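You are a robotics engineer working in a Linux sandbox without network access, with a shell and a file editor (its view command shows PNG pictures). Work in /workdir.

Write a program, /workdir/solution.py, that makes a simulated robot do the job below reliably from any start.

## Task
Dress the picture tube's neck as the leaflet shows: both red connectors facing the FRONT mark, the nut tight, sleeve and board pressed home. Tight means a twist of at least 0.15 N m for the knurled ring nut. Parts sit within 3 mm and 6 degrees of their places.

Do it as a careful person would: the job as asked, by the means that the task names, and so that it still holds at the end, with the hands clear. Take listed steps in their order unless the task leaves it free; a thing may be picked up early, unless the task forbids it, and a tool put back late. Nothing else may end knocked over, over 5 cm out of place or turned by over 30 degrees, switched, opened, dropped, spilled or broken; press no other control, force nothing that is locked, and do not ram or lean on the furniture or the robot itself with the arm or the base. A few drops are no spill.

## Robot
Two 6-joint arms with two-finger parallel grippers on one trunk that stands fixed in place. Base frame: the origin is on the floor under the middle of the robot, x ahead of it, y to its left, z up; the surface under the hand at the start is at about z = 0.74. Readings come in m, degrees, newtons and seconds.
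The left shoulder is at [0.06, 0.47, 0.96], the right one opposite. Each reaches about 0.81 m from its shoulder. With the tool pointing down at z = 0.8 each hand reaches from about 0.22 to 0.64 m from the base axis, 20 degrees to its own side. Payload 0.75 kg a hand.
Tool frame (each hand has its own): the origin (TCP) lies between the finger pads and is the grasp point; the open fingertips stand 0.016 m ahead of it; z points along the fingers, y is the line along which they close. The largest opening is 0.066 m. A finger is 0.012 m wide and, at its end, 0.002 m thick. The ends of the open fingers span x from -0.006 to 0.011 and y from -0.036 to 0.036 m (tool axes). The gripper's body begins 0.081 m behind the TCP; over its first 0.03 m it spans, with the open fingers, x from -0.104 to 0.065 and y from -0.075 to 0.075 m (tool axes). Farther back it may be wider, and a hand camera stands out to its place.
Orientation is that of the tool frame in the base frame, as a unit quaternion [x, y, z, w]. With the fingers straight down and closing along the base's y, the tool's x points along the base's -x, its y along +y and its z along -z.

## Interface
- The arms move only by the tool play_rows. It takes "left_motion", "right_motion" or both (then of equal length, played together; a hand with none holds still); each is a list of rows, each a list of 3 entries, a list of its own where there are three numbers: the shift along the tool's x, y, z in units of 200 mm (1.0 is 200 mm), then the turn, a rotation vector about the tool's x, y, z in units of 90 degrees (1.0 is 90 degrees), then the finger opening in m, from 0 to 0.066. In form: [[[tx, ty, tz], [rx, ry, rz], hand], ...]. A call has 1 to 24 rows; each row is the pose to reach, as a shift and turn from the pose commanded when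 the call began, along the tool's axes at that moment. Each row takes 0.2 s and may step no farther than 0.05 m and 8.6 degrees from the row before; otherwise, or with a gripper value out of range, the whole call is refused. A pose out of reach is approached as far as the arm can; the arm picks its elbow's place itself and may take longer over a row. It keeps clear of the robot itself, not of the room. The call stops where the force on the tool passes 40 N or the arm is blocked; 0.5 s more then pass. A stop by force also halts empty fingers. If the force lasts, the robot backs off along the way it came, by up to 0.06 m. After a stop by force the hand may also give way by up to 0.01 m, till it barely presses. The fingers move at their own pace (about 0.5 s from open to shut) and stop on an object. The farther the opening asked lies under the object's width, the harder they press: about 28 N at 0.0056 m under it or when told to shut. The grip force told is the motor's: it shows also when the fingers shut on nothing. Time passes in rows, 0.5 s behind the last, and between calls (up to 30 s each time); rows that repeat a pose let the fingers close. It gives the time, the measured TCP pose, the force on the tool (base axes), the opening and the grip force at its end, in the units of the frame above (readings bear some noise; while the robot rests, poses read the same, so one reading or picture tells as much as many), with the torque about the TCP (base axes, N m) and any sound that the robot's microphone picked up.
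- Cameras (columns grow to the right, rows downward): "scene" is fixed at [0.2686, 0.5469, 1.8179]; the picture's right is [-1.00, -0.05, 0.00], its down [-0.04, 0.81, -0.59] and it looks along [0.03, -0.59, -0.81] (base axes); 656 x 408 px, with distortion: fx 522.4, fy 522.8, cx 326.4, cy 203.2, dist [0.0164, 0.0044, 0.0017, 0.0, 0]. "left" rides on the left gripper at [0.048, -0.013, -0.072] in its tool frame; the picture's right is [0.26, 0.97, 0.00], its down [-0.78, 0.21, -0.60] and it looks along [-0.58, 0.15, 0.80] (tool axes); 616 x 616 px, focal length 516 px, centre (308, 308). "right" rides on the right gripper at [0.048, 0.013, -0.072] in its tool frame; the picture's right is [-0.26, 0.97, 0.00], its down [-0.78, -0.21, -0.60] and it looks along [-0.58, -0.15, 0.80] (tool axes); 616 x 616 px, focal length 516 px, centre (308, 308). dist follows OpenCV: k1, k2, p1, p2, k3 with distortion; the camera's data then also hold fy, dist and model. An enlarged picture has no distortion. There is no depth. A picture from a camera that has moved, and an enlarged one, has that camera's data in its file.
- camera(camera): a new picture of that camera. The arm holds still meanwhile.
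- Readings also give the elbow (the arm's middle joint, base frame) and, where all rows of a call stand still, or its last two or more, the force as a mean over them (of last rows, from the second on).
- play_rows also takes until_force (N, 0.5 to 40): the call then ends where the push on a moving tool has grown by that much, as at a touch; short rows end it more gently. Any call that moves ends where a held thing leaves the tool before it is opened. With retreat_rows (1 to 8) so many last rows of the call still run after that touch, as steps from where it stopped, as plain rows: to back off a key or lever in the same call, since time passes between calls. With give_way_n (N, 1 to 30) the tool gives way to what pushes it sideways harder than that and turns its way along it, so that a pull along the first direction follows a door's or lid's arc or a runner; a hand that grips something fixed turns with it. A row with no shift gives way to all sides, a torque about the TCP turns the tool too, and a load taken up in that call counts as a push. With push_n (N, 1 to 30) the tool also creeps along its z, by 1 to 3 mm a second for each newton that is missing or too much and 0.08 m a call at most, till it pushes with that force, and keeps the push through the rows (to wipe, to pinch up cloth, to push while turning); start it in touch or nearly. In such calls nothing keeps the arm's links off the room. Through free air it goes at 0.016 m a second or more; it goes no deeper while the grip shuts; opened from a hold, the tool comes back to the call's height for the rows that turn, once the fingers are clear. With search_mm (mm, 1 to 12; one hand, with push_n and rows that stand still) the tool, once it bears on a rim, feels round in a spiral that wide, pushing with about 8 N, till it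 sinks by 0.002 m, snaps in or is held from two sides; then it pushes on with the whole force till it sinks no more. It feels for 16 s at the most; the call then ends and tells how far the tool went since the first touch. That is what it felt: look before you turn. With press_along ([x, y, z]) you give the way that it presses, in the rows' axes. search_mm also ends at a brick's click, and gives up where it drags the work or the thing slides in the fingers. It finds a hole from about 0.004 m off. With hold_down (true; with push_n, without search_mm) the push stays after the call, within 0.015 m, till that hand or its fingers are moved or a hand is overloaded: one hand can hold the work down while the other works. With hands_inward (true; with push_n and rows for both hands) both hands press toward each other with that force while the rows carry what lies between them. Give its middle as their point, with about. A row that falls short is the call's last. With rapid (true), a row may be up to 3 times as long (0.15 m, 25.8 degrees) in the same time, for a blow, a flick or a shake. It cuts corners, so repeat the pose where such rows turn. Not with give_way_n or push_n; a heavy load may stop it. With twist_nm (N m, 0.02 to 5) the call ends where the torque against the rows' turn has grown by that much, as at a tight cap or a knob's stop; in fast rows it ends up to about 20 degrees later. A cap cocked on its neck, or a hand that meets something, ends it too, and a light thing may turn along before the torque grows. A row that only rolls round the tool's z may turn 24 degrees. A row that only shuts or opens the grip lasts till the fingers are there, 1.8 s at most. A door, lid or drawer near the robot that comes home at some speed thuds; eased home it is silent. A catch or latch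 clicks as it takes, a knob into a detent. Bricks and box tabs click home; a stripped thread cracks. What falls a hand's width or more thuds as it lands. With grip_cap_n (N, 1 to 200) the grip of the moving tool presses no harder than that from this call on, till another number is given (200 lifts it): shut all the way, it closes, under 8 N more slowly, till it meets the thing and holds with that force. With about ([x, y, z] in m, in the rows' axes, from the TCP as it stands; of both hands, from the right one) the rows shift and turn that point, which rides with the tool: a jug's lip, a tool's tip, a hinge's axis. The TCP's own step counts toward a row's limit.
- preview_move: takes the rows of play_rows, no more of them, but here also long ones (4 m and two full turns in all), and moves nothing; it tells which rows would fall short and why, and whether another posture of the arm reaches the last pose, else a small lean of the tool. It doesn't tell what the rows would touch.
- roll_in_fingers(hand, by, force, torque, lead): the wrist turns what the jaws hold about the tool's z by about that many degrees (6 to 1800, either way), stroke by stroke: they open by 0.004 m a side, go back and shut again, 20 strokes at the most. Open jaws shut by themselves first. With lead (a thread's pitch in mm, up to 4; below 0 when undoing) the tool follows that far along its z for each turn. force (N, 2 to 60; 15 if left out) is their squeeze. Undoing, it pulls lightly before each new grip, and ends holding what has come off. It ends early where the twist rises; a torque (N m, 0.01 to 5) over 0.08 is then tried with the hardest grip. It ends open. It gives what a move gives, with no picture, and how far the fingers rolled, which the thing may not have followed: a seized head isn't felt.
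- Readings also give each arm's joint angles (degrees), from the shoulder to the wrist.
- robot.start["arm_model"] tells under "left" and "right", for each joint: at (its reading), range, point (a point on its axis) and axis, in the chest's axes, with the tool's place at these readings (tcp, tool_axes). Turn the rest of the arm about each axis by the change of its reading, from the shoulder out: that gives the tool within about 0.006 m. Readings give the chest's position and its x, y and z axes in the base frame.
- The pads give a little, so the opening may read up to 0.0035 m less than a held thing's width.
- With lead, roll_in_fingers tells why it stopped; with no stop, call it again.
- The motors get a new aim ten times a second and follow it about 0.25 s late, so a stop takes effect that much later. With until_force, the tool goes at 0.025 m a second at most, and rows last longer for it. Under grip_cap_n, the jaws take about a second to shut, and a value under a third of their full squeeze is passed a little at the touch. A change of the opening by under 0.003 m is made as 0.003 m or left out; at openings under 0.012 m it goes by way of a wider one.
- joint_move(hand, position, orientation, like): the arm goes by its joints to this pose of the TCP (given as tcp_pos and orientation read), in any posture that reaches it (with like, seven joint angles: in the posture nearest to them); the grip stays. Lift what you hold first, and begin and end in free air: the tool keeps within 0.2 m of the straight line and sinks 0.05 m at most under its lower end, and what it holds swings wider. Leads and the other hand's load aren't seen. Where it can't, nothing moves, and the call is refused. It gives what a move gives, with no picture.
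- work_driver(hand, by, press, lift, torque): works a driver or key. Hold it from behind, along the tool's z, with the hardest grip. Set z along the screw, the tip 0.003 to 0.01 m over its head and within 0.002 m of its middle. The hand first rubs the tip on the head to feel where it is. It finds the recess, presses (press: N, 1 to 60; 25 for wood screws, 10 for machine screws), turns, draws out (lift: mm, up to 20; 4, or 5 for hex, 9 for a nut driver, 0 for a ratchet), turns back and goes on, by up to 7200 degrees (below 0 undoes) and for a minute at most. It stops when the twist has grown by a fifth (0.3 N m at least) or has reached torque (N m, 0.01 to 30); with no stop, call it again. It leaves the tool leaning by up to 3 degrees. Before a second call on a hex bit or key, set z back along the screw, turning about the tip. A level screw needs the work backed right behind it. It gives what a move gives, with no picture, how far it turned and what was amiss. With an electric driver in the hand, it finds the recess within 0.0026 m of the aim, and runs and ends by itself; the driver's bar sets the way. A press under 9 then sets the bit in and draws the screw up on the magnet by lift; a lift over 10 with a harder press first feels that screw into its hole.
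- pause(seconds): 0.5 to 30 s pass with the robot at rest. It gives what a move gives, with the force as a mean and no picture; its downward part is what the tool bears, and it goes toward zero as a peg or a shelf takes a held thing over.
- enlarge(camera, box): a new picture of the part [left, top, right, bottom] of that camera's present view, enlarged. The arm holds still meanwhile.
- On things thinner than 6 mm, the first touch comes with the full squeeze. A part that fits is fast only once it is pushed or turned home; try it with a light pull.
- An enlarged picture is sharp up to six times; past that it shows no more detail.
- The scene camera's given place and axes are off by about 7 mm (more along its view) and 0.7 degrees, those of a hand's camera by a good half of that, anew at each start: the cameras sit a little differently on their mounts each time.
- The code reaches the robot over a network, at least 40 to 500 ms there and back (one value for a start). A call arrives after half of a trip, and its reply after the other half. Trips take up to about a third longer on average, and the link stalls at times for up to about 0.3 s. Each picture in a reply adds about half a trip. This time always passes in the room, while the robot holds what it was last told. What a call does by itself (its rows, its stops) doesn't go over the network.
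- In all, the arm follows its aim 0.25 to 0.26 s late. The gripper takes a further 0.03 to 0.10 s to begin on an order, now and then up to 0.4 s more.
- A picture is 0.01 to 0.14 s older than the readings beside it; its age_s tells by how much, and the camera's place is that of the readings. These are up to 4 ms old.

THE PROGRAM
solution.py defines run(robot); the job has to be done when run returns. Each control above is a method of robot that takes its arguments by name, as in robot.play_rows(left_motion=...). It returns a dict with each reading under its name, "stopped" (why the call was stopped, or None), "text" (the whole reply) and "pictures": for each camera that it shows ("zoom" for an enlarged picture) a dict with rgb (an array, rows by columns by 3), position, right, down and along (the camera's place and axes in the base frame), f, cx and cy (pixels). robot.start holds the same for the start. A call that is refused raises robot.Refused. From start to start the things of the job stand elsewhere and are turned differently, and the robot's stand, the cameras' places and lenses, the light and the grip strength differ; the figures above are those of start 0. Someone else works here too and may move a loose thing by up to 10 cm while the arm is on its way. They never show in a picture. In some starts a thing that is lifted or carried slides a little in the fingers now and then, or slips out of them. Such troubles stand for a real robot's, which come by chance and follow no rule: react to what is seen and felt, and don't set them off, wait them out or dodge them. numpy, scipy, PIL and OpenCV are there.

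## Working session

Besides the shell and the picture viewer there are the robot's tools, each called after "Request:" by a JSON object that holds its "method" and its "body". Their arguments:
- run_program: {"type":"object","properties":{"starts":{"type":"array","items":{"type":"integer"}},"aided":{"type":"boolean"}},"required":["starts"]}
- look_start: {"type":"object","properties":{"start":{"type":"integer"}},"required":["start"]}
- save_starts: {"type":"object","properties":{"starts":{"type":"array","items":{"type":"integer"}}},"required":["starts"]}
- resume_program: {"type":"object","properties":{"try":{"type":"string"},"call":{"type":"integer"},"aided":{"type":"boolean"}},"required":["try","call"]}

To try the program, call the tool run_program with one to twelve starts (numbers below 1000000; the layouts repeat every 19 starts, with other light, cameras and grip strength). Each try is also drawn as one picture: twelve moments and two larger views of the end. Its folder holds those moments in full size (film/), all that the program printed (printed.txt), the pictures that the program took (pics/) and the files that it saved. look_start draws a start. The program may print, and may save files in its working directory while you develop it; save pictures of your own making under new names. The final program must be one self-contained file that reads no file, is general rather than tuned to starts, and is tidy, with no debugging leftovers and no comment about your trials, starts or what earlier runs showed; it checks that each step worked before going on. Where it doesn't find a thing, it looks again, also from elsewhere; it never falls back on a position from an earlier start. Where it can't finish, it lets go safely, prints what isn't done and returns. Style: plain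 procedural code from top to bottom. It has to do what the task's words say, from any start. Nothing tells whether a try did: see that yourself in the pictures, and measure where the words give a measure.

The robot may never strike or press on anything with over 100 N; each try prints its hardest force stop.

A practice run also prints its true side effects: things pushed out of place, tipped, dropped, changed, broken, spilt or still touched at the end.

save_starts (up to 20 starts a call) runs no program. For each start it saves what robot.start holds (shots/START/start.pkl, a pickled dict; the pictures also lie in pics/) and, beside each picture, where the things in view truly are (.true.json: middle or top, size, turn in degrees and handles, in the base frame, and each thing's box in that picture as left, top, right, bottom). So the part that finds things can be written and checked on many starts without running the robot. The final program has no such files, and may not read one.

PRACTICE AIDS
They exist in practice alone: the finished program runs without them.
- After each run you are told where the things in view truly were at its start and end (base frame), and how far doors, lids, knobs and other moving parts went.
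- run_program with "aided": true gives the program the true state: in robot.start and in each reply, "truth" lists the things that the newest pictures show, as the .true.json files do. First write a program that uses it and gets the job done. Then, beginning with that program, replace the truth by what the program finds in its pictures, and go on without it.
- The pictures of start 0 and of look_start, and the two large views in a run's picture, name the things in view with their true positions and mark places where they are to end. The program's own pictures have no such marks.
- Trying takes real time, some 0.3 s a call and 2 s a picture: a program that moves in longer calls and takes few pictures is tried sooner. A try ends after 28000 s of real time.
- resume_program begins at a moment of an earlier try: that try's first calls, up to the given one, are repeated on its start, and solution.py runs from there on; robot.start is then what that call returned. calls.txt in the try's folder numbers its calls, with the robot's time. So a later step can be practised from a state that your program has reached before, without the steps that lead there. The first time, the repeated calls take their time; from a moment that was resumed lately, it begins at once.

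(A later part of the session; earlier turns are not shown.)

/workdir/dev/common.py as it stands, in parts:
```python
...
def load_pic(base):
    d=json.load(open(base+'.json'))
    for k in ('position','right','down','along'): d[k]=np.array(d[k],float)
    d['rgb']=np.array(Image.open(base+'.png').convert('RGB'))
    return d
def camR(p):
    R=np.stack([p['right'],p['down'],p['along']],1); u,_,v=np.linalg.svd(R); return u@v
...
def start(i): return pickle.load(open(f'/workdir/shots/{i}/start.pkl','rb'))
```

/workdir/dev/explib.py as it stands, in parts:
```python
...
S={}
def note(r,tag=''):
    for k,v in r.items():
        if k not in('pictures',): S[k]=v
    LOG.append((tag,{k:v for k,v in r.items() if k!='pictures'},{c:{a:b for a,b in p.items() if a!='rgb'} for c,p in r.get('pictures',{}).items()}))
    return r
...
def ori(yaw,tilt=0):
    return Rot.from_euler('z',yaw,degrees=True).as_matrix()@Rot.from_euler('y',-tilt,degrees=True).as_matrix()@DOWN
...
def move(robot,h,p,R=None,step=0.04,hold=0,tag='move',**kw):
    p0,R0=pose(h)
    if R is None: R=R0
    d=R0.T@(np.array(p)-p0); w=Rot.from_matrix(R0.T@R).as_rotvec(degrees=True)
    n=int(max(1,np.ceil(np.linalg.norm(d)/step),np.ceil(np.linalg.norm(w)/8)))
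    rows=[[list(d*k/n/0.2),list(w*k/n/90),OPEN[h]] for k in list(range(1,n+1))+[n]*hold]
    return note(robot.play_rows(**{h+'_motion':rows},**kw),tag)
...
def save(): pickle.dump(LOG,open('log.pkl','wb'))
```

View /workdir/pics/a.png

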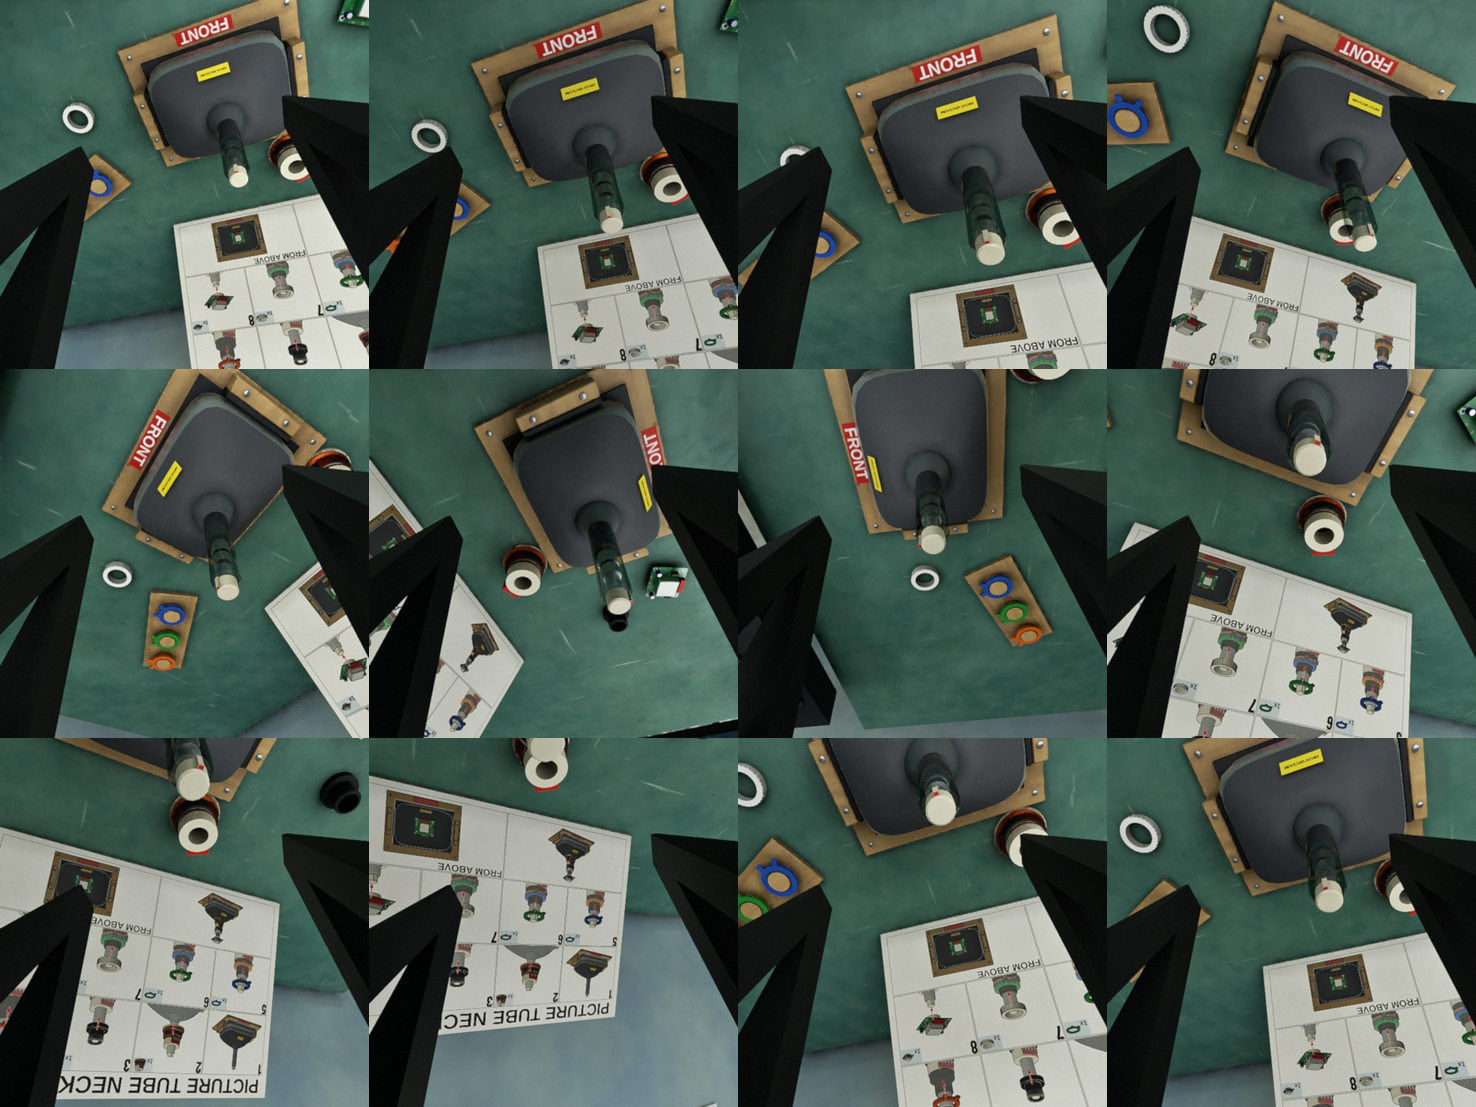

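View /workdir/runs/004_start2/film.png

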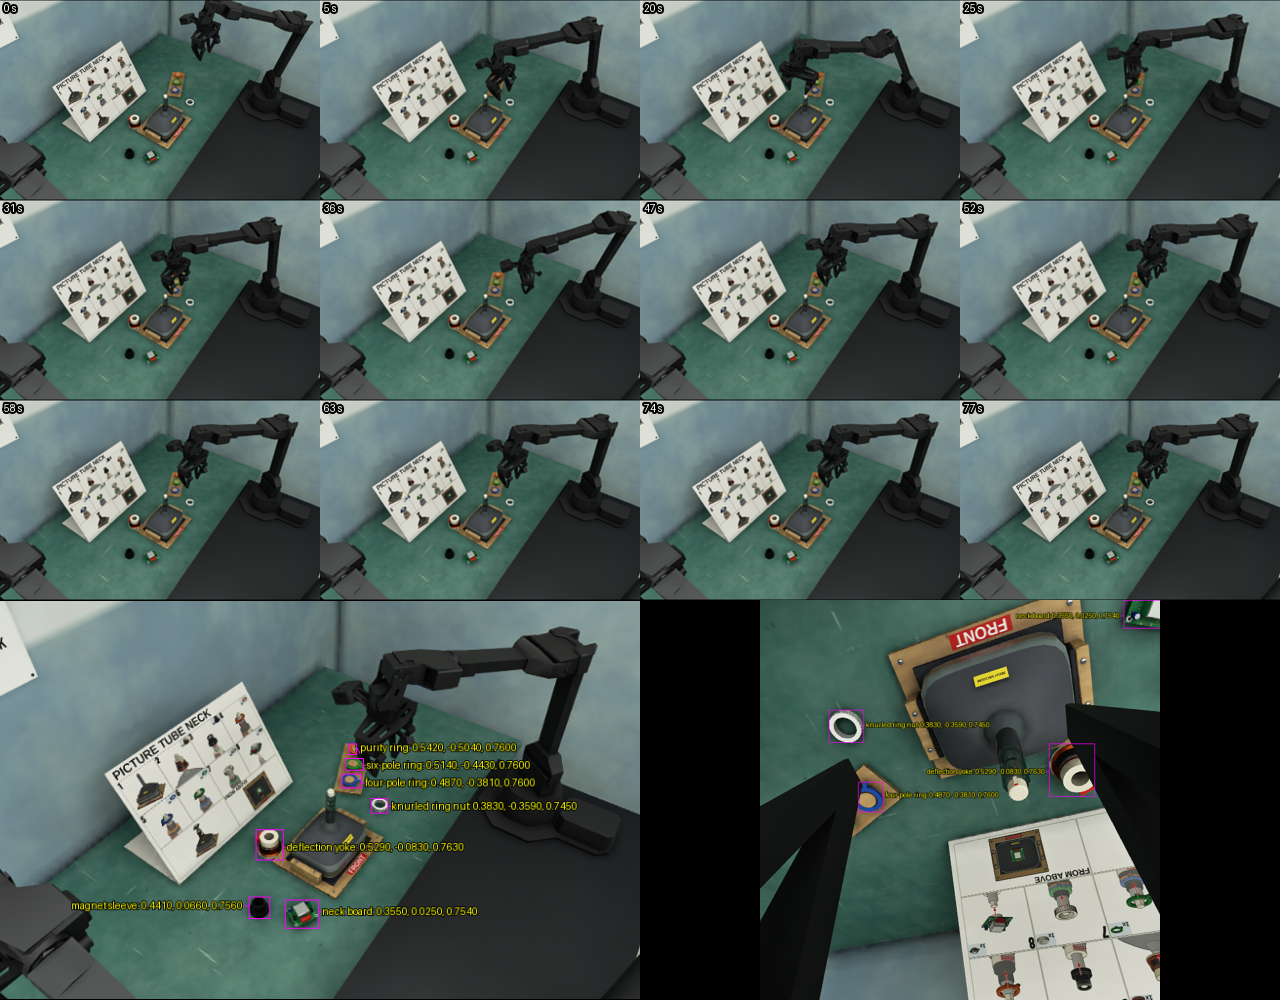

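```bash
cd /workdir/dev && cat > sfm.py <<'EOF'
from common import *
import glob, itertools
from scipy.spatial.transform import Rotation as Rot
from scipy.optimize import least_squares
from scipy.sparse import lil_matrix
sift=cv2.SIFT_create(3000,contrastThreshold=0.02,enable_precise_upscale=True)
def feats(p):
    g=cv2.cvtColor(p['rgb'],cv2.COLOR_RGB2GRAY)
    k,d=sift.detectAndCompute(g,None)
    uv=np.array([a.pt for a in k])+0.5
    d=np.sqrt(d/d.sum(1,keepdims=True))
    return uv,d.astype(np.float32)
def tracks(P):
    F=[feats(p) for p in P]
    par={}
    def find(a):
        while par.setdefault(a,a)!=a: a=par[a]
        return a
    bf=cv2.BFMatcher()
    for i,j in itertools.combinations(range(len(P)),2):
        m=bf.knnMatch(F[i][1],F[j][1],k=2)
        m=[a for a,b in m if a.distance<0.75*b.distance]
        m=[a for a in m if np.linalg.norm(F[i][0][a.queryIdx]-F[j][0][a.trainIdx])>2]
        if len(m)<15: continue
        a=F[i][0][[x.queryIdx for x in m]]; b=F[j][0][[x.trainIdx for x in m]]
        na=(a-[P[i]['cx'],P[i]['cy']])/P[i]['f']; nb=(b-[P[j]['cx'],P[j]['cy']])/P[j]['f']
        E,inl=cv2.findEssentialMat(na,nb,np.eye(3),cv2.RANSAC,0.999,1.0/516)
        if inl is None or inl.sum()<14: continue
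        for x,ok in zip(m,inl.ravel()):
            if ok: par[find((i,x.queryIdx))]=find((j,x.trainIdx))
    T={}
    for a in list(par): T.setdefault(find(a),[]).append(a)
    out=[]
    for t in T.values():
        if len(t)>=3 and len({i for i,_ in t})==len(t): out.append([(i,F[i][0][k]) for i,k in t])
    return out
def tri(Rs,Cs,P,t):
    A=np.zeros((3,3)); b=np.zeros(3)
    for i,uv in t:
        d=Rs[i]@np.array([(uv[0]-P[i]['cx'])/P[i]['f'],(uv[1]-P[i]['cy'])/P[i]['f'],1]); d/=np.linalg.norm(d)
        M=np.eye(3)-np.outer(d,d); A+=M; b+=M@Cs[i]
    return np.linalg.solve(A+1e-9*np.eye(3),b), np.linalg.eigvalsh(A)[0]
def ba(P,T,sp=0.01,sr=0.1,iters=30,verbose=True):
    R0=np.array([camR(p) for p in P]); C0=np.array([p['position'] for p in P]); n=len(P)
    Rs=R0.copy(); Cs=C0.copy()
    for rnd,(gate,c) in enumerate([(40,8),(8,2),(2.5,0.5),(1.2,0.3)]):
        X=[];obs=[]
        for t in T:
            x,e=tri(Rs,Cs,P,t)
            if e<0.01 or x[2]<0.6 or x[2]>1.1: continue
            o=[]
            for i,uv in t:
                q=(x-Cs[i])@Rs[i]
                if q[2]>0.03 and np.linalg.norm(q[:2]/q[2]*P[i]['f']+[P[i]['cx'],P[i]['cy']]-uv)<gate: o.append((i,len(X),*uv))
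            if len(o)>=3: X.append(x); obs+=o
        X=np.array(X); obs=np.array(obs); ci=obs[:,0].astype(int); pi=obs[:,1].astype(int)
        f=np.array([p['f'] for p in P])[ci]; nuv=(obs[:,2:]-np.array([[p['cx'],p['cy']] for p in P])[ci])/f[:,None]
        for it in range(iters):
            d=X[pi]-Cs[ci]; q=np.einsum('ni,nij->nj',d,Rs[ci]); r=(q[:,:2]/q[:,2:]-nuv)*f[:,None]
            w=1/(1+(r**2).sum(1)/c**2)/0.3**2
            Jq=np.zeros((len(q),2,3)); Jq[:,0,0]=Jq[:,1,1]=1/q[:,2]; Jq[:,:,2]=-q[:,:2]/q[:,2:]**2; Jq*=f[:,None,None]
            Jx=np.einsum('nab,ncb->nac',Jq,Rs[ci])
            Jc=np.concatenate([-Jx,np.cross(Jx,d[:,None,:])],2)
            U=np.zeros((n,6,6)); V=np.zeros((len(X),3,3)); W=np.zeros((n,6,len(X),3)); gc=np.zeros((n,6)); gx=np.zeros((len(X),3))
            np.add.at(U,ci,np.einsum('n,nai,naj->nij',w,Jc,Jc)); np.add.at(V,pi,np.einsum('n,nai,naj->nij',w,Jx,Jx))
            W[ci,:,pi,:]=np.einsum('n,nai,naj->nij',w,Jc,Jx)
            np.add.at(gc,ci,np.einsum('n,nai,na->ni',w,Jc,r)); np.add.at(gx,pi,np.einsum('n,nai,na->ni',w,Jx,r))
            pw=np.array([1/sp**2]*3+[1/sr**2]*3)
            e=np.c_[Cs-C0,Rot.from_matrix(Rs@R0.transpose(0,2,1)).as_rotvec()]
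            U+=np.diag(pw); gc+=pw*e
            Vi=np.linalg.inv(V+1e-3*np.eye(3)); Wm=W.reshape(n*6,len(X),3); WV=np.einsum('api,pij->apj',Wm,Vi).reshape(n*6,-1); Wm=Wm.reshape(n*6,-1)
            import scipy.linalg as sl
            Sm=sl.block_diag(*U)-WV@Wm.T
            dc=-np.linalg.solve(Sm,gc.ravel()-WV@gx.ravel())
            dx=-np.einsum('pij,pj->pi',Vi,gx+(Wm.T@dc).reshape(-1,3)); dc=dc.reshape(n,6)
            X=X+dx; Cs=Cs+dc[:,:3]; Rs=Rot.from_rotvec(dc[:,3:]).as_matrix()@Rs
            if np.abs(dc).max()<1e-6: break
        if verbose: print(rnd,len(X),len(obs),np.median(np.linalg.norm(r,axis=1)))
    return Rs,Cs,X,np.bincount(ci,minlength=n),obs
if __name__=='__main__':
    import sys
    fs=sorted(glob.glob(sys.argv[1]+'/pics/0*_right.png'))[1:]
    P=[load_pic(f[:-4]) for f in fs]
    T=tracks(P); print(len(T))
    Rs,Cs,X,cnt,obs=ba(P,T)
    for p,R,C,c in zip(P,Rs,Cs,cnt):
        print(c,np.round((C-p['position'])*1000,1),np.round(Rot.from_matrix(R@camR(p).T).as_rotvec(degrees=True),2))
    pickle.dump((fs,Rs,Cs,X,obs),open(sys.argv[1]+'/sfm.pkl','wb'))
    print(np.histogram(X[:,2],np.arange(0.70,0.80,0.004)))
EOF
time python3 sfm.py ../runs/004_start2
```

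```text
1163
0 918 5161 0.29804765715741494
1 908 5118 0.26723910303461895
2 893 5032 0.21505254129467122
3 845 4668 0.17861842815102796
373 [-0.1 -1.3  0.1] [ 0.01  0.04 -1.13]
346 [-0.4 -1.3  0.4] [ 0.04  0.1  -1.07]
266 [-0.4  0.3 -0.2] [-0.58  0.07 -1.  ]
374 [ 1.4 -0.5  0.1] [-0.1   0.12 -1.09]
156 [-2.4 -0.6 -0. ] [ 0.05  0.06 -1.12]
118 [ 1.6  0.8 -0.1] [-0.14  0.12 -1.1 ]
44 [-1.   0.8 -0.1] [ 0.14  0.2  -1.15]
279 [-1.6  2.4  0.3] [-0.14  0.13 -1.14]
286 [-1.8  1.4 -0.3] [ 0.6   0.65 -1.01]
259 [-1.7  0.9  0.2] [ 1.22  1.25 -0.68]
291 [-0.9  2.2 -0.4] [ 0.04  0.09 -1.12]
295 [-1.   1.1 -0.2] [-0.08  0.02 -1.11]
312 [-0.4  2.4 -0.2] [-0.03  0.16 -1.16]
359 [-0.4 -1.3  0.1] [-0.03  0.06 -1.14]
207 [ 3.2 -1.7  0.1] [-0.01  0.09 -1.  ]
54 [ 2.9 -1.7 -0.2] [ 0.07  0.14 -0.96]
282 [ 3.2 -2.   0.3] [-0.12  0.05 -1.05]
367 [-0.3 -1.8 -0. ] [ 0.09  0.07 -1.15]
(array([ 0,  0,  0,  0,  0,  0,  1,  0,  5, 49, 14, 89, 18, 20, 14, 27, 13,
       17, 23, 23, 10, 16, 22,  6,  9]), array([0.7  , 0.704, 0.708, 0.712, 0.716, 0.72 , 0.724, 0.728, 0.732,
       0.736, 0.74 , 0.744, 0.748, 0.752, 0.756, 0.76 , 0.764, 0.768,
       0.772, 0.776, 0.78 , 0.784, 0.788, 0.792, 0.796, 0.8  ]))
real	0m8.345s
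user	0m11.752s
sys	0m0.327s
```

```bash
cd /workdir/dev && cat > t2.py <<'EOF'
from sfm import *
fs,Rs,Cs,X,obs=pickle.load(open('../runs/004_start2/sfm.pkl','rb'))
P=[load_pic(f[:-4]) for f in fs]
col=np.zeros((len(X),3))
for i,p,u,v in obs: col[int(p)]=P[int(i)]['rgb'][int(v),int(u)]
green=(col[:,1]>col[:,0]*1.15)&(X[:,2]<0.77)
Y=X[green]; print(len(Y))
best=None
rng=np.random.default_rng(0)
for k in range(2000):
    a=Y[rng.choice(len(Y),3,replace=False)]; n=np.cross(a[1]-a[0],a[2]-a[0]); n/=np.linalg.norm(n)
    inl=np.abs((Y-a[0])@n)<0.001
    if best is None or inl.sum()>best.sum(): best=inl
Z=Y[best]; c=Z.mean(0); n=np.linalg.svd(Z-c)[2][2]; n*=np.sign(n[2]); print(best.sum(),c,n,np.degrees(n[:2]), Z.min(0),Z.max(0))
import matplotlib; matplotlib.use('Agg'); import matplotlib.pyplot as plt
fig,ax=plt.subplots(1,2,figsize=(15,7))
ax[0].scatter(X[:,0],X[:,1],c=col/255,s=8);ax[0].axis('equal'); ax[1].scatter(X[:,0],X[:,2],c=col/255,s=8); ax[1].axis('equal')
plt.savefig('../pics/a.png')
EOF
python3 t2.py
```

```text
67
45 [ 0.46187721 -0.24192972  0.7372913 ] [ 0.00210794 -0.00198562  0.99999581] [ 0.12077633 -0.11376786] [ 0.26705175 -0.40312037  0.7364854 ] [0.62722163 0.07634853 0.73815491]/workdir/dev/t2.py:11: RuntimeWarning: invalid value encountered in divide
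  a=Y[rng.choice(len(Y),3,replace=False)]; n=np.cross(a[1]-a[0],a[2]-a[0]); n/=np.linalg.norm(n)
Traceback (most recent call last):
  File "/workdir/dev/t2.py", line 15, in <module>
    import matplotlib; matplotlib.use('Agg'); import matplotlib.pyplot as plt
    ^^^^^^^^^^^^^^^^^
ModuleNotFoundError: No module named 'matplotlib'
```

```bash
cd /workdir && cat >> dev/explib.py <<'EOF'
TUBES={(0.333,-0.36):(0.352,-0.225),(0.317,-0.191):(0.43,-0.043),(0.383,-0.359):(0.412,-0.172),(0.394,-0.205):(0.406,-0.061),(0.3,-0.16):(0.477,-0.001),(0.288,-0.362):(0.352,-0.15),(0.437,-0.211):(0.457,-0.005),(0.232,-0.221):(0.381,-0.194),(0.289,-0.265):(0.406,-0.139),(0.269,-0.279):(0.423,-0.194),(0.268,-0.266):(0.339,-0.065),(0.523,-0.206):(0.501,-0.076),(0.351,-0.147):(0.339,-0.01),(0.322,-0.274):(0.37,-0.112),(0.267,-0.242):(0.41,-0.056),(0.244,-0.316):(0.341,-0.132),(0.235,-0.318):(0.355,-0.105),(0.3,-0.328):(0.361,-0.165),(0.356,-0.161):(0.41,-0.016)}
def truth(name):
    return [t for t in S['truth'] if t['name']==name][0]
def tube():
    n=np.array(truth('knurled ring nut')['centre'][:2])
    return np.array(TUBES[min(TUBES,key=lambda k:np.linalg.norm(n-k))])
SH={'left':np.array([0.06,0.47,0.96]),'right':np.array([0.06,-0.47,0.96])}
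def reach(h,p,R): return np.linalg.norm(np.array(p)-0.2*R[:,2]-SH[h])
def zoom(robot,h,X,r):
    p=note(robot.camera(camera=h),'pic')['pictures'][h]
    R=np.stack([p['right'],p['down'],p['along']],1); q=(np.array(X)-p['position'])@R
    u=q[:2]/q[2]*p['f']+[p['cx'],p['cy']]; s=max(52,r/q[2]*p['f'])
    u=np.clip(u,s,616-s)
    return note(robot.enlarge(camera=h,box=[int(u[0]-s),int(u[1]-s),int(u[0]-s)+int(2*s),int(u[1]-s)+int(2*s)]),'zoom')
def az(h,p): return np.degrees(np.arctan2(p[1]-SH[h][1],p[0]-SH[h][0]))
def dirv(a): return np.array([np.cos(np.radians(a)),np.sin(np.radians(a)),0])
EOF
cat > dev/e2.py <<'EOF'
def run(robot):
    note(robot.start,'start')
    T=np.r_[tube(),0]
    for h,o in (('right','left'),('left','right')):
        s=1 if h=='right' else -1
        move(robot,o,[0.30,s*0.40,1.10],ori(0))
        a0=az(h,T)
        for back,side,z,dy,t in [(0.14,0,1.08,0,0),(0.10,0,1.02,0,0),(0.14,0,1.02,-50,0),(0.14,0,1.02,50,0),(0.10,0.08,1.03,-70,0),(0.10,-0.08,1.03,70,0),(0.10,0,1.02,0,15),(0.10,0,1.02,0,30),(0.05,0,1.02,0,20),(0.06,0,1.02,-40,25),(0.06,0,1.02,40,25),(0.02,0,1.0,0,0),(0.02,0,1.0,-50,0),(0.24,0,1.0,0,10),(0.20,0,0.93,0,10),(0.22,0,1.08,0,-10),(0.14,0,1.08,0,0)]:
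            a=a0+dy
            p=T-dirv(a0)*back+dirv(a0+90)*side+[0,0,z]; R=ori(a,t)
            while reach(h,p,R)>0.595: p-=dirv(a0)*0.005
            if p[0]<0.22 and z<0.99: continue
            r=move(robot,h,p,R)
            note(robot.camera(camera=h),'pic')
            if h=='right' and (back,dy) in ((0.10,0),(0.02,-50)): zoom(robot,h,T+[0,0,0.925],0.03)
    save()
EOF
cat dev/explib.py dev/e2.py > solution.py
```

```text
(no output)
```

Request:
{"method": "run_program", "body": {"starts": [3,12,14,16], "aided": true}}

```text
start 3: the program ran to its end; ended at 111 s after 78 calls; force stops 0; side effects: none; picture: runs/005_start3/film.png
truly, at the start (base frame, m): deflection yoke middle [0.427, 0.082, 0.763], turned -113.0 degrees; purity ring middle [0.489, -0.356, 0.76], turned -70.0 degrees; four-pole ring middle [0.477, -0.223, 0.76], turned -105.0 degrees; six-pole ring middle [0.483, -0.29, 0.76], turned -80.0 degrees; magnet sleeve middle [0.548, 0.209, 0.756], turned -115.0 degrees; knurled ring nut middle [0.394, -0.205, 0.745], turned 6.0 degrees; neck board middle [0.259, 0.154, 0.754], turned 12.0 degrees
truly, at the end (base frame, m): deflection yoke middle [0.427, 0.082, 0.763], turned -113.0 degrees; purity ring middle [0.489, -0.356, 0.76], turned -70.0 degrees; four-pole ring middle [0.477, -0.223, 0.76], turned -105.0 degrees; six-pole ring middle [0.483, -0.29, 0.76], turned -80.0 degrees; magnet sleeve middle [0.548, 0.209, 0.756], turned -115.0 degrees; knurled ring nut middle [0.394, -0.205, 0.745], turned 6.0 degrees; neck board middle [0.259, 0.154, 0.754], turned 12.0 degrees; peg board middle [0.486, -0.289, 0.752], turned -85.0 degrees

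start 12: the program ran to its end; ended at 106 s after 78 calls; force stops 0; side effects: none; picture: runs/005_start12/film.png
truly, at the start (base frame, m): deflection yoke middle [0.501, -0.043, 0.763], turned 48.0 degrees; purity ring middle [0.475, -0.324, 0.76], turned -87.0 degrees; four-pole ring middle [0.502, -0.193, 0.76], turned -122.0 degrees; six-pole ring middle [0.489, -0.259, 0.76], turned -97.0 degrees; magnet sleeve middle [0.364, 0.238, 0.756], turned -32.0 degrees; knurled ring nut middle [0.351, -0.147, 0.745], turned 146.0 degrees; neck board middle [0.25, 0.109, 0.754], turned 179.0 degrees
truly, at the end (base frame, m): deflection yoke middle [0.501, -0.043, 0.763], turned 48.0 degrees; purity ring middle [0.475, -0.324, 0.76], turned -87.0 degrees; four-pole ring middle [0.502, -0.193, 0.76], turned -122.0 degrees; six-pole ring middle [0.489, -0.259, 0.76], turned -97.0 degrees; magnet sleeve middle [0.364, 0.238, 0.756], turned -32.0 degrees; knurled ring nut middle [0.351, -0.147, 0.745], turned 146.0 degrees; neck board middle [0.25, 0.109, 0.754], turned 179.0 degrees; peg board middle [0.492, -0.259, 0.752], turned -102.0 degrees

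start 14: the program ran to its end; ended at 100 s after 78 calls; force stops 0; side effects: none; picture: runs/005_start14/film.png
truly, at the start (base frame, m): deflection yoke middle [0.536, -0.193, 0.763], turned 84.0 degrees; purity ring middle [0.502, -0.419, 0.76], turned -66.0 degrees; four-pole ring middle [0.481, -0.287, 0.76], turned -101.0 degrees; six-pole ring middle [0.492, -0.354, 0.76], turned -76.0 degrees; magnet sleeve middle [0.523, 0.198, 0.756], turned 30.0 degrees; knurled ring nut middle [0.267, -0.242, 0.745], turned -120.0 degrees; neck board middle [0.3, 0.175, 0.754], turned -125.0 degrees
truly, at the end (base frame, m): deflection yoke middle [0.536, -0.193, 0.763], turned 84.0 degrees; purity ring middle [0.502, -0.419, 0.76], turned -66.0 degrees; four-pole ring middle [0.481, -0.287, 0.76], turned -101.0 degrees; six-pole ring middle [0.492, -0.354, 0.76], turned -76.0 degrees; magnet sleeve middle [0.523, 0.198, 0.756], turned 30.0 degrees; knurled ring nut middle [0.267, -0.242, 0.745], turned -120.0 degrees; neck board middle [0.3, 0.175, 0.754], turned -125.0 degrees; peg board middle [0.495, -0.353, 0.752], turned -81.0 degrees

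start 16: the program ran to its end; ended at 83 s after 78 calls; force stops 0; side effects: none; picture: runs/005_start16/film.png
truly, at the start (base frame, m): deflection yoke middle [0.44, 0.05, 0.763], turned -158.0 degrees; purity ring middle [0.391, -0.406, 0.76], turned -78.0 degrees; four-pole ring middle [0.397, -0.272, 0.76], turned -113.0 degrees; six-pole ring middle [0.394, -0.34, 0.76], turned -88.0 degrees; magnet sleeve middle [0.399, 0.132, 0.756], turned -97.0 degrees; knurled ring nut middle [0.235, -0.318, 0.745], turned -86.0 degrees; neck board middle [0.299, 0.143, 0.754], turned -129.0 degrees; peg board middle [0.397, -0.34, 0.752], turned -93.0 degrees
truly, at the end (base frame, m): deflection yoke middle [0.44, 0.05, 0.763], turned -158.0 degrees; purity ring middle [0.391, -0.406, 0.76], turned -78.0 degrees; four-pole ring middle [0.397, -0.272, 0.76], turned -113.0 degrees; six-pole ring middle [0.394, -0.34, 0.76], turned -88.0 degrees; magnet sleeve middle [0.399, 0.132, 0.756], turned -97.0 degrees; knurled ring nut middle [0.235, -0.318, 0.745], turned -86.0 degrees; neck board middle [0.299, 0.143, 0.754], turned -129.0 degrees; peg board middle [0.397, -0.34, 0.752], turned -93.0 degrees
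```

```bash
cd /workdir/dev && cat > t3.py <<'EOF'
from sfm import *
import sys
def logpics(run):
    L=pickle.load(open(run+'/log.pkl','rb'))
    fs=sorted(f[:-4] for f in glob.glob(run+'/pics/*.png') if '/000_' not in f)
    st={}; out=[]; k=0
    for tag,r,pics in L:
        st.update(r)
        if tag=='start': continue
        for c,p in pics.items():
            q=load_pic(fs[k]); k+=1; q['cam']=c; q['state']=dict(st); q['file']=fs[k-1]; q['tag']=tag; out.append(q)
    return out
if __name__=='__main__':
  for run in sys.argv[1:]:
    P=[p for p in logpics(run) if p['cam'] in('left','right')]
    T=tracks(P)
    Rs,Cs,X,cnt,obs=ba(P,T,verbose=False)
    col=np.zeros((len(X),3))
    for i,p,u,v in obs: col[int(p)]=P[int(i)]['rgb'][int(v),int(u)]
    Y=X[(col[:,1]>col[:,0]*1.15)&(X[:,2]<0.77)]
    best=None; rng=np.random.default_rng(0)
    for k in range(2000):
        a=Y[rng.choice(len(Y),3,replace=False)]; n=np.cross(a[1]-a[0],a[2]-a[0]); n/=np.linalg.norm(n)+1e-12
        inl=np.abs((Y-a[0])@n)<0.001
        if abs(n[2])>0.9 and (best is None or inl.sum()>best.sum()): best=inl
    Z=Y[best]; c=Z.mean(0); n=np.linalg.svd(Z-c)[2][2]; n*=np.sign(n[2]); print(run,best.sum(),c,np.degrees(n[:2]))
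    A=Rot.from_rotvec(np.cross(n,[0,0,1])).as_matrix()
    tf=lambda x:(x-c)@A.T+[c[0],c[1],0.74]
    X=tf(X); Cs=tf(Cs); Rs=A@Rs
    for p,R,C,c_ in zip(P,Rs,Cs,cnt):
        print(p['cam'],c_,np.round((C-p['position'])*1000,1),np.round(Rot.from_matrix(R@camR(p).T).as_rotvec(degrees=True),2))
    pickle.dump(([{k:v for k,v in p.items() if k!='rgb'} for p in P],Rs,Cs,X,obs,cnt),open(run+'/sfm.pkl','wb'))
EOF
time python3 t3.py ../runs/004_start2 ../runs/005_start3 ../runs/005_start12 ../runs/005_start14 ../runs/005_start16 | grep -A36 -E "start(3|12) "
```

```text
../runs/005_start3 56 [ 0.42613417 -0.09994912  0.74449498] [-0.26580122 -0.51047055]
right 165 [ 1.   3.1 -0.2] [-0.08  3.61  0.75]
right 141 [ 0.9  2.6 -0.1] [-0.06  3.55  0.47]
right 129 [1.  2.7 0. ] [-0.1   3.57  0.47]
right 128 [2.1 8.6 0.7] [0.24 3.59 0.2 ]
right 89 [ 4.1 -1.8 -3. ] [-0.12  3.38  0.26]
right 164 [ 4.8  8.8 -1. ] [-0.39  3.4   0.56]
right 77 [ 5.8 -1.2 -3.7] [0.29 3.27 0.55]
right 114 [ 0.6  2.8 -2.3] [-0.23  3.36  0.18]
right 119 [ 0.6  2.8 -2.3] [-0.24  3.36  0.18]
right 133 [ 1.1  3.7 -5.3] [-0.53  3.11 -0.13]
right 139 [ 1.2  3.7 -5.4] [-0.51  3.11 -0.13]
right 123 [ 0.8  2.7 -3.7] [-0.37  3.24  0.25]
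right 145 [ 2.2  5.8 -5.9] [-0.77  3.23 -0.57]
right 31 [ 4.7 -0.6 -4.2] [0.46 3.   1.02]
right 92 [1.5 1.2 0.5] [-0.09  3.57  0.84]
right 118 [2.5 6.6 0.5] [0.16 3.58 0.74]
right 106 [2.3 6.5 0.4] [0.16 3.55 0.75]
right 149 [ 0.7  4.8 -1.6] [-0.17  3.46 -0.05]
right 97 [ 1.1  4.2 -1.2] [-0.34  3.3  -0.56]
right 135 [1.7 4.  1.3] [0.1  3.78 0.55]
right 162 [ 1.2  3.  -0.3] [-0.09  3.59  0.79]
left 174 [ 0.4  1.5 -8.8] [ 0.76 -3.18 -0.08]
left 155 [-0.   2.  -8.2] [ 0.82 -3.22 -0.21]
left 72 [ 0.4  1.7 -5.7] [ 0.73 -3.5  -0.63]
left 127 [ 1.   2.5 -8.7] [ 0.9  -3.   -0.67]
left 45 [-2.5  3.7 -5.1] [ 0.74 -3.55 -0.04]
left 129 [ 0.6  2.5 -9.3] [ 0.37 -2.92 -0.2 ]
left 117 [ 1.4  2.3 -7.2] [ 0.89 -3.35 -0.8 ]
left 96 [ 1.9  2.  -5.7] [ 0.89 -3.33 -1.12]
left 77 [ 0.7  2.5 -7.5] [ 0.9  -3.38 -0.47]
left 7 [ 5.2  5.1 -6.7] [ 0.73 -2.85 -0.45]
left 153 [ 0.8  2.7 -6.7] [ 0.74 -3.2  -0.97]
left 149 [-0.2  2.2 -8.5] [ 0.8  -3.27 -0.28]
left 65 [ 0.9  2.9 -6.1] [ 0.58 -3.21 -0.4 ]
left 125 [ 3.2  2.3 -7.1] [ 0.81 -3.3  -1.36]
left 115 [ 2.7  2.7 -7.4] [ 0.68 -3.24 -1.76]
--
../runs/005_start12 35 [0.40606621 0.02702203 0.73564297] [0.60388298 0.62751956]
right 110 [-5.8 -4.5  3.4] [3.51 0.56 1.9 ]
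right 111 [-5.8 -4.   2.9] [3.55 0.56 1.69]
right 107 [-5.9 -4.   3. ] [3.53 0.55 1.68]
right 123 [-8.4 -2.   5.8] [3.61 0.34 1.52]
right 57 [-2.  -2.3  2.4] [3.14 0.69 1.59]
right 124 [-11.8  -0.9   7. ] [3.38 0.71 1.79]
right 46 [ 0.8 -1.3  2.4] [3.2  0.13 1.69]
right 110 [-5.6 -3.5  3.1] [3.35 0.23 1.47]
right 109 [-5.5 -3.4  3.1] [3.35 0.23 1.47]
right 92 [-5.1 -3.5  3.7] [ 3.12 -0.07  1.32]
right 88 [-5.  -3.5  3.6] [ 3.12 -0.07  1.33]
right 63 [-5.4 -3.   3.1] [3.3  0.17 1.58]
right 136 [-9.9 -2.1  4.4] [2.86 0.75 2.36]
right 16 [-3.2 -2.7  2.1] [ 3.36 -0.51  0.48]
right 61 [-5.1 -3.5  3. ] [3.59 0.6  1.92]
right 100 [-8.6 -1.1  6.1] [3.62 0.4  1.94]
right 104 [-8.5 -1.1  6.2] [3.62 0.42 1.93]
right 102 [-5.7 -5.   2.8] [3.31 0.38 1.34]
right 55 [-4.9 -4.7  2.2] [3.33 0.24 0.93]
right 83 [-5.3 -5.5  2.5] [3.66 0.79 1.73]
right 109 [-5.8 -4.3  3.3] [3.52 0.56 1.93]
left 124 [-1.1 -5.4  1.3] [ 2.34 -2.39  1.71]
left 102 [-0.8 -5.1  0.3] [ 2.29 -2.45  1.25]
left 54 [-1.5 -5.7  2.8] [ 2.72 -2.34  0.87]
left 117 [-0.7 -3.  -2.3] [ 2.12 -2.68  0.94]
left 34 [-5.3 -4.8  3.5] [ 3.28 -2.31  1.58]
left 131 [-0.5 -5.2 -3.1] [ 1.61 -3.19  1.37]
left 64 [ 0.1 -5.   0.4] [ 2.17 -2.14  0.65]
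left 52 [-0.5 -4.9  0.3] [ 1.89 -1.81  0.  ]
left 41 [-0.4 -5.7  0.1] [ 2.1  -2.05  0.76]
left 7 [ 1.4 -2.4  1.6] [ 2.65 -0.7   0.47]
left 102 [ 1.4 -5.8  1. ] [ 1.35 -2.67  0.81]
left 53 [-1.5 -6.1 -1. ] [ 2.26 -2.45  1.99]
left 41 [-3.  -4.  -1.6] [ 2.17 -2.3   1.88]
left 84 [-1.  -3.1  1. ] [ 2.14 -2.13  0.3 ]
left 72 [-1.2 -3.2 -0.9] [ 1.88 -1.93 -0.5 ]
real	1m20.194s
user	1m44.829s
sys	0m2.680s
```

```bash
cd /workdir/dev && cat > kin.py <<'EOF'
import numpy as np
from scipy.spatial.transform import Rotation as Rot
def rv(w): return Rot.from_rotvec(w).as_matrix()
def fk(m,q):
    R=np.eye(3); t=np.zeros(3); axes=[]; pts=[]
    for a,p,q0,qi in zip(m['axis'],m['point'],m['at'],q):
        a=np.array(a,float); p=np.array(p,float)
        if a@a>0: a=a/np.linalg.norm(a)
        axes.append(R@a); pts.append(R@p+t+[0,0,0.96])
        Q=rv(a*np.radians(qi-q0)); t=t+R@(p-Q@p); R=R@Q
    return R@np.array(m['tcp'])+t+[0,0,0.96], R@np.array(m['tool_axes']).T, np.array(axes), np.array(pts)
MOUNT={}
for h,s in (('left',-1),('right',1)):
    al=np.array([-0.58,-0.155*s,0.80]); al/=np.linalg.norm(al); r=np.array([-0.258*s,0.966,0]); r-=al*(r@al); r/=np.linalg.norm(r)
    MOUNT[h]=(np.array([0.048,0.013*s,-0.072]),np.stack([r,np.cross(al,r),al],1))
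EOF
cat > t4.py <<'EOF'
from common import *
from kin import *
from scipy.optimize import least_squares
np.set_printoptions(precision=2,suppress=True,linewidth=160)
import sys
for run in ['004_start2','005_start3','005_start12','005_start14','005_start16']:
    P,Rs,Cs,X,obs,cnt=pickle.load(open('../runs/'+run+'/sfm.pkl','rb'))
    for h in('right','left'):
        I=[i for i,p in enumerate(P) if p['cam']==h and cnt[i]>60]
        if not I: continue
        m=P[0]['state']['arm_model'][h]
        D=[]
        for i in I:
            st=P[i]['state']; t,R,ax,pt=fk(m,st[h+'_joint angles'])
            tr=np.array(st[h+'_tcp_pos']); Rr=Rot.from_quat(st[h+'_orientation']).as_matrix()
            D.append((tr,Rr,ax,pt,P[i]['position'],camR(P[i]),t))
        if run[:3]=='004':
            print('fk err',np.array([d[6]-d[0] for d in D]).T*1000)
            print('mount',np.mean([d[1].T@(d[4]-d[0]) for d in D],0)*1000,np.std([d[1].T@(d[4]-d[0]) for d in D],0)*1000, np.mean([d[1].T@d[5] for d in D],0).round(4).tolist())
        def basis(d,kind):
            tr,Rr,ax,pt,c,Rc,_=d; cols=[]
            tw=lambda a,p,k=1:np.r_[np.cross(a,c-p),a]*k
            for e in np.eye(3): cols.append(np.r_[e,0,0,0]*0.001)
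            for e in Rr.T: cols.append(np.r_[e,0,0,0]*0.001)
            for e in Rr.T: cols.append(np.r_[0,0,0,e]*np.pi/180)
            cols.append(np.r_[c-[0.4,0,1],0,0,0]*0.01)
            if 'J' in kind:
                for j in(0,1,3,4,5): cols.append(tw(ax[j],pt[j],np.pi/180))
            if 'W' in kind:
                for e in np.eye(3): cols.append(tw(e,tr,np.pi/180))
                cols.append(tw(np.array([0,0,1.]),pt[0],np.pi/180))
            if 'A' in kind:
                for e in (ax[1],np.cross(ax[1],[0,0,1]),np.array([0,0,1.])): cols.append(tw(e,tr,np.pi/180))
                cols.append(tw(np.array([0,0,1.]),pt[0],np.pi/180))
            if 'G' in kind:
                g=np.array([0,0,-1.]); com=pt[5]+0.1*Rr[:,2]
                for j in(1,3,4,5): cols.append(tw(ax[j],pt[j],np.pi/180*(np.cross(com-pt[j],g)@ax[j])/(0.1 if j>3 else 0.4)))
            if 'g' in kind:
                cols.append(tw(np.cross(Rr[:,2],[0,0,-1.]),tr,np.pi/180))
            return np.array(cols).T
        for kind in('J','JG','W','Wg','WG','Ag','AG','JGW'):
            B=np.concatenate([basis(d,kind) for d in D]); y=np.concatenate([np.r_[Cs[i]-d[4],Rot.from_matrix(Rs[i]@d[5].T).as_rotvec()] for i,d in zip(I,D)])
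            w=np.tile([1/0.0004]*3+[1/np.radians(0.07)]*3,len(D))
            x=np.linalg.solve((B*w[:,None]).T@(B*w[:,None])+np.eye(B.shape[1])/5**2,(B*w[:,None]).T@(y*w)); r=(y-B@x).reshape(-1,6)
            print(run,h,kind.ljust(3),np.r_[r[:,:3].std(0)*1000,np.degrees(r[:,3:].std(0))], x if kind in('JG','WG') else '')
EOF
python3 t4.py
```

```text
fk err [[ 0.17 -0.28 -0.2  -0.51  0.05 -0.05  0.05  0.33  0.17 -0.46  0.33 -0.54  0.02 -0.17  0.35  0.08]
 [-0.16  0.14  0.48  0.42  0.05 -0.01  0.43 -0.27 -0.2   0.54  0.1   0.13  0.07  0.08  0.21 -0.47]
 [-0.3  -0.12 -0.05  0.03  0.32 -0.27 -0.31 -0.35  0.24 -0.01  0.71  0.13 -0.09 -0.15  0.3   0.04]]
mount [ 47.56  13.16 -72.01] [0.38 0.49 0.58] [[-0.2573, -0.7755, -0.5766], [0.9663, -0.2059, -0.1544], [0.001, -0.5969, 0.8023]]
004_start2 right J   [0.17 0.13 0.21 0.02 0.04 0.03] 
004_start2 right JG  [0.17 0.14 0.2  0.02 0.03 0.03] [  9.73 -11.26   0.44  -0.08   3.41  -1.75  -0.04   0.03   3.24  -0.17   2.12  -0.12   0.17  -0.16   0.14   0.15  -0.37   0.22   0.14]
004_start2 right W   [0.18 0.16 0.23 0.03 0.03 0.05] 
004_start2 right Wg  [0.18 0.16 0.23 0.03 0.03 0.05] 
004_start2 right WG  [0.18 0.15 0.2  0.03 0.03 0.05] [  9.52 -11.81   1.    -0.17   3.48  -1.59  -0.06   0.02   3.31  -0.16  -0.18  -0.05   0.12   2.08   0.08  -0.12   0.18   0.09]
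004_start2 right Ag  [0.18 0.16 0.23 0.03 0.03 0.04] 
004_start2 right AG  [0.19 0.15 0.21 0.02 0.03 0.04] 
004_start2 right JGW [0.17 0.14 0.2  0.02 0.03 0.02] 
005_start3 right J   [0.17 0.21 0.34 0.04 0.03 0.02] 
005_start3 right JG  [0.18 0.21 0.34 0.04 0.03 0.02] [10.8   5.63 -2.09  5.96  3.53 -0.31 -0.15  0.24 -1.13 -0.92 -0.59  0.02 -0.07  2.56  2.18  0.01 -0.03 -0.21  0.04]
005_start3 right W   [0.68 0.57 1.59 0.14 0.13 0.36] 
005_start3 right Wg  [0.67 0.56 1.56 0.14 0.14 0.36] 
005_start3 right WG  [0.6  0.46 0.96 0.11 0.1  0.36] [ 2.09 10.01  9.7   6.78  2.54  4.36  0.18  0.18 -1.36 -1.46  1.22  2.65 -0.37 -0.63 -0.1   1.95 -0.4  -0.22]
005_start3 right Ag  [0.64 0.69 1.55 0.07 0.1  0.38] 
005_start3 right AG  [0.58 0.53 0.99 0.08 0.08 0.38] 
005_start3 right JGW [0.17 0.2  0.35 0.04 0.03 0.02] 
005_start3 left J   [0.35 0.27 0.36 0.05 0.05 0.06] 
005_start3 left JG  [0.35 0.28 0.36 0.04 0.05 0.06] [-2.92  4.88 -4.39  0.25 -0.09  0.32 -0.31  0.1   0.33 -0.86  0.58  0.14 -0.15 -2.91 -1.24  0.06 -0.02 -0.15 -0.1 ]
005_start3 left W   [0.5  0.5  1.14 0.12 0.1  0.48] 
005_start3 left Wg  [0.5  0.5  1.13 0.12 0.11 0.48] 
005_start3 left WG  [0.37 0.68 0.73 0.13 0.09 0.48] [  7.66   7.92 -11.84  -0.52  -0.75  -2.6    0.05   0.19   0.2   -0.13   1.23  -2.97   0.12  -0.55   0.08  -1.09  -0.2    0.25]
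005_start3 left Ag  [0.47 0.56 1.13 0.09 0.11 0.49] 
005_start3 left AG  [0.37 0.68 0.79 0.1  0.1  0.49] 
005_start3 left JGW [0.34 0.27 0.33 0.04 0.06 0.03] 
005_start12 right J   [0.25 0.13 0.36 0.03 0.04 0.02] 
005_start12 right JG  [0.24 0.11 0.36 0.02 0.04 0.02] [-0.69 -6.45  3.67  3.69 -1.64 -0.08 -0.31 -0.1  -1.43  0.77  0.32 -0.14  0.07  2.04 -2.62 -0.06  0.2   0.08 -0.07]
005_start12 right W   [0.64 0.71 1.39 0.07 0.13 0.26] 
005_start12 right Wg  [0.63 0.68 1.32 0.08 0.12 0.26] 
005_start12 right WG  [0.47 0.58 0.59 0.08 0.08 0.27] [-5.8   1.08 -9.59  2.86 -2.47 -4.54 -0.03 -0.14 -1.47  1.48  2.05  1.43  0.08  0.21 -0.1  -1.98  0.17  0.54]
005_start12 right Ag  [0.71 0.68 1.36 0.06 0.06 0.27] 
005_start12 right AG  [0.48 0.57 0.63 0.03 0.07 0.27] 
005_start12 right JGW [0.26 0.1  0.33 0.02 0.04 0.02] 
005_start12 left J   [0.16 0.2  0.25 0.05 0.03 0.03] 
005_start12 left JG  [0.15 0.2  0.22 0.05 0.02 0.02] [-6.45 -9.88  2.04 -2.39  0.72  1.97  0.4  -0.   -1.3   1.46  0.06  0.    0.33 -3.65  0.67  0.2  -0.56  0.16  0.13]
005_start12 left W   [0.36 0.7  0.94 0.15 0.11 0.58] 
005_start12 left Wg  [0.37 0.7  0.95 0.14 0.11 0.58] 
005_start12 left WG  [0.4  0.73 0.87 0.15 0.12 0.58] [ 5.03 -0.58 -2.07 -3.09 -0.52  0.61  0.97  0.07 -1.51  2.06  2.99 -3.03 -0.31 -0.12  0.05 -0.47 -0.06 -0.02]
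005_start12 left Ag  [0.41 0.77 0.99 0.11 0.1  0.6 ] 
005_start12 left AG  [0.45 0.77 0.96 0.11 0.11 0.6 ] 
005_start12 left JGW [0.16 0.2  0.22 0.05 0.02 0.01] 
005_start14 right J   [0.3  0.32 0.44 0.08 0.04 0.08] 
005_start14 right JG  [0.3  0.33 0.44 0.08 0.04 0.08] [ 2.72  6.29 -0.19 -2.97 -4.18  3.98  0.01  0.48 -3.55 -0.27 -0.72 -0.25  0.22  0.92  2.71  0.05 -0.1   0.14  0.05]
005_start14 right W   [0.63 0.67 1.68 0.09 0.14 0.21] 
005_start14 right Wg  [0.62 0.66 1.63 0.1  0.14 0.21] 
005_start14 right WG  [0.53 0.65 0.76 0.08 0.09 0.22] [-3.02  5.61 12.27 -2.08 -4.59  8.88  0.19  0.39 -3.65 -0.67 -0.28  1.64 -0.09 -0.81 -0.2   2.2  -0.22 -0.36]
005_start14 right Ag  [0.6  0.7  1.63 0.08 0.08 0.21] 
005_start14 right AG  [0.47 0.62 0.8  0.08 0.08 0.22] 
005_start14 right JGW [0.34 0.33 0.4  0.06 0.04 0.04] 
005_start14 left J   [0.21 0.15 0.17 0.02 0.02 0.02] 
005_start14 left JG  [0.2  0.16 0.15 0.02 0.02 0.02] [ 7.47  8.19  0.66 -7.81  2.64  3.04  0.19  0.1   0.96 -0.55  1.06  0.09 -0.08 -0.91  1.4   0.01  0.24  0.03 -0.08]
005_start14 left W   [0.31 0.36 0.84 0.04 0.05 0.19] 
005_start14 left Wg  [0.3  0.35 0.81 0.05 0.05 0.19] 
005_start14 left WG  [0.35 0.28 0.39 0.04 0.04 0.19] [ 8.55 12.38  4.67 -7.24  2.4   4.92  0.29  0.1   0.85 -0.93  1.31 -0.33  0.02 -1.07 -0.03  0.96 -0.25 -0.23]
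005_start14 left Ag  [0.34 0.35 0.82 0.04 0.03 0.19] 
005_start14 left AG  [0.35 0.28 0.39 0.03 0.03 0.19] 
005_start14 left JGW [0.19 0.16 0.14 0.02 0.02 0.02] 
005_start16 right J   [0.3  0.28 0.48 0.05 0.05 0.04] 
005_start16 right JG  [0.33 0.22 0.42 0.03 0.03 0.04] [ 4.55 -6.44 -1.09 -0.82 -2.83 -1.41  0.1   0.06 -1.42 -1.05 -0.84 -0.75  1.39  4.91 -0.54  0.26 -1.41  0.17  0.52]
005_start16 right W   [0.98 1.3  1.11 0.22 0.18 0.5 ] 
005_start16 right Wg  [0.99 1.3  1.1  0.21 0.16 0.5 ] 
005_start16 right WG  [0.97 1.27 1.09 0.21 0.16 0.5 ] [-10.25   4.93  -2.25  -0.43  -4.55  -0.81   0.77  -0.21  -1.8   -0.81   3.55   4.18  -0.77  -0.98  -0.14  -0.41   0.27   0.63]
005_start16 right Ag  [1.02 1.37 1.22 0.1  0.12 0.54] 
005_start16 right AG  [0.98 1.33 1.19 0.09 0.14 0.53] 
005_start16 right JGW [0.29 0.23 0.38 0.03 0.04 0.04] 
005_start16 left J   [0.4  0.35 0.48 0.04 0.06 0.03] 
005_start16 left JG  [0.4  0.34 0.47 0.05 0.05 0.03] [-1.66 -7.25 -3.51  2.35  0.99  0.8   0.01 -0.34  0.73 -0.78  0.63  0.01 -0.22 -4.15  1.54  0.12  0.18 -0.41 -0.14]
005_start16 left W   [0.79 0.6  1.03 0.18 0.14 0.81] 
005_start16 left Wg  [0.79 0.59 1.01 0.19 0.12 0.81] 
005_start16 left WG  [0.87 0.46 0.86 0.18 0.12 0.81] [12.39  3.13 -1.44  3.    0.23  1.86  0.55 -0.22  0.76 -0.94  3.02 -3.52  0.85 -0.89 -0.07  0.66 -0.95 -0.21]
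005_start16 left Ag  [0.81 0.64 1.05 0.13 0.11 0.83] 
005_start16 left AG  [0.89 0.52 0.9  0.12 0.12 0.83] 
005_start16 left JGW [0.4  0.32 0.47 0.04 0.04 0.03] 
```

```bash
cd /workdir/dev && cat > t5.py <<'EOF'
from common import *
from kin import *
np.set_printoptions(precision=5,suppress=True,linewidth=160)
for h in('left','right'):
    A=[];B=[];L=[]
    for i in range(19):
        s=start(i); p=s['pictures'][h]; m=s['arm_model'][h]
        R=np.array(m['tool_axes']).T; u,_,v=np.linalg.svd(R); R=u@v; t=np.array(s[h+'_tcp_pos'])
        A.append(R.T@(p['position']-t)); B.append(R.T@camR(p))
        pt=np.array(m['point']); L.append([np.linalg.norm(pt[3]-pt[1]),np.linalg.norm(pt[5]-pt[3]),np.linalg.norm(m['tcp']-pt[5]), np.degrees(np.arccos((pt[3]-pt[1])[2]/np.linalg.norm(pt[3]-pt[1])))-m['at'][1]])
    print(h,np.mean(A,0),np.std(A,0)); print(np.mean(B,0)); print(np.mean(L,0),np.std(L,0))
EOF
python3 t5.py
```

```text
left [ 0.04831 -0.01285 -0.07202] [0.00024 0.00019 0.00012]
[[ 0.25574 -0.77559 -0.57712]
 [ 0.96675  0.20527  0.15253]
 [ 0.00017 -0.59693  0.80229]]
[ 0.30585  0.29999  0.19973 11.22839] [0.00002 0.00004 0.00002 0.00488]
right [ 0.04838  0.01285 -0.07203] [0.00077 0.00058 0.00073]
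[[-0.25628 -0.77548 -0.57702]
 [ 0.9666  -0.20563 -0.15295]
 [-0.00004 -0.59695  0.80228]]
[ 0.30586  0.30002  0.19975 11.22526] [0.00002 0.00004 0.00004 0.00592]
```

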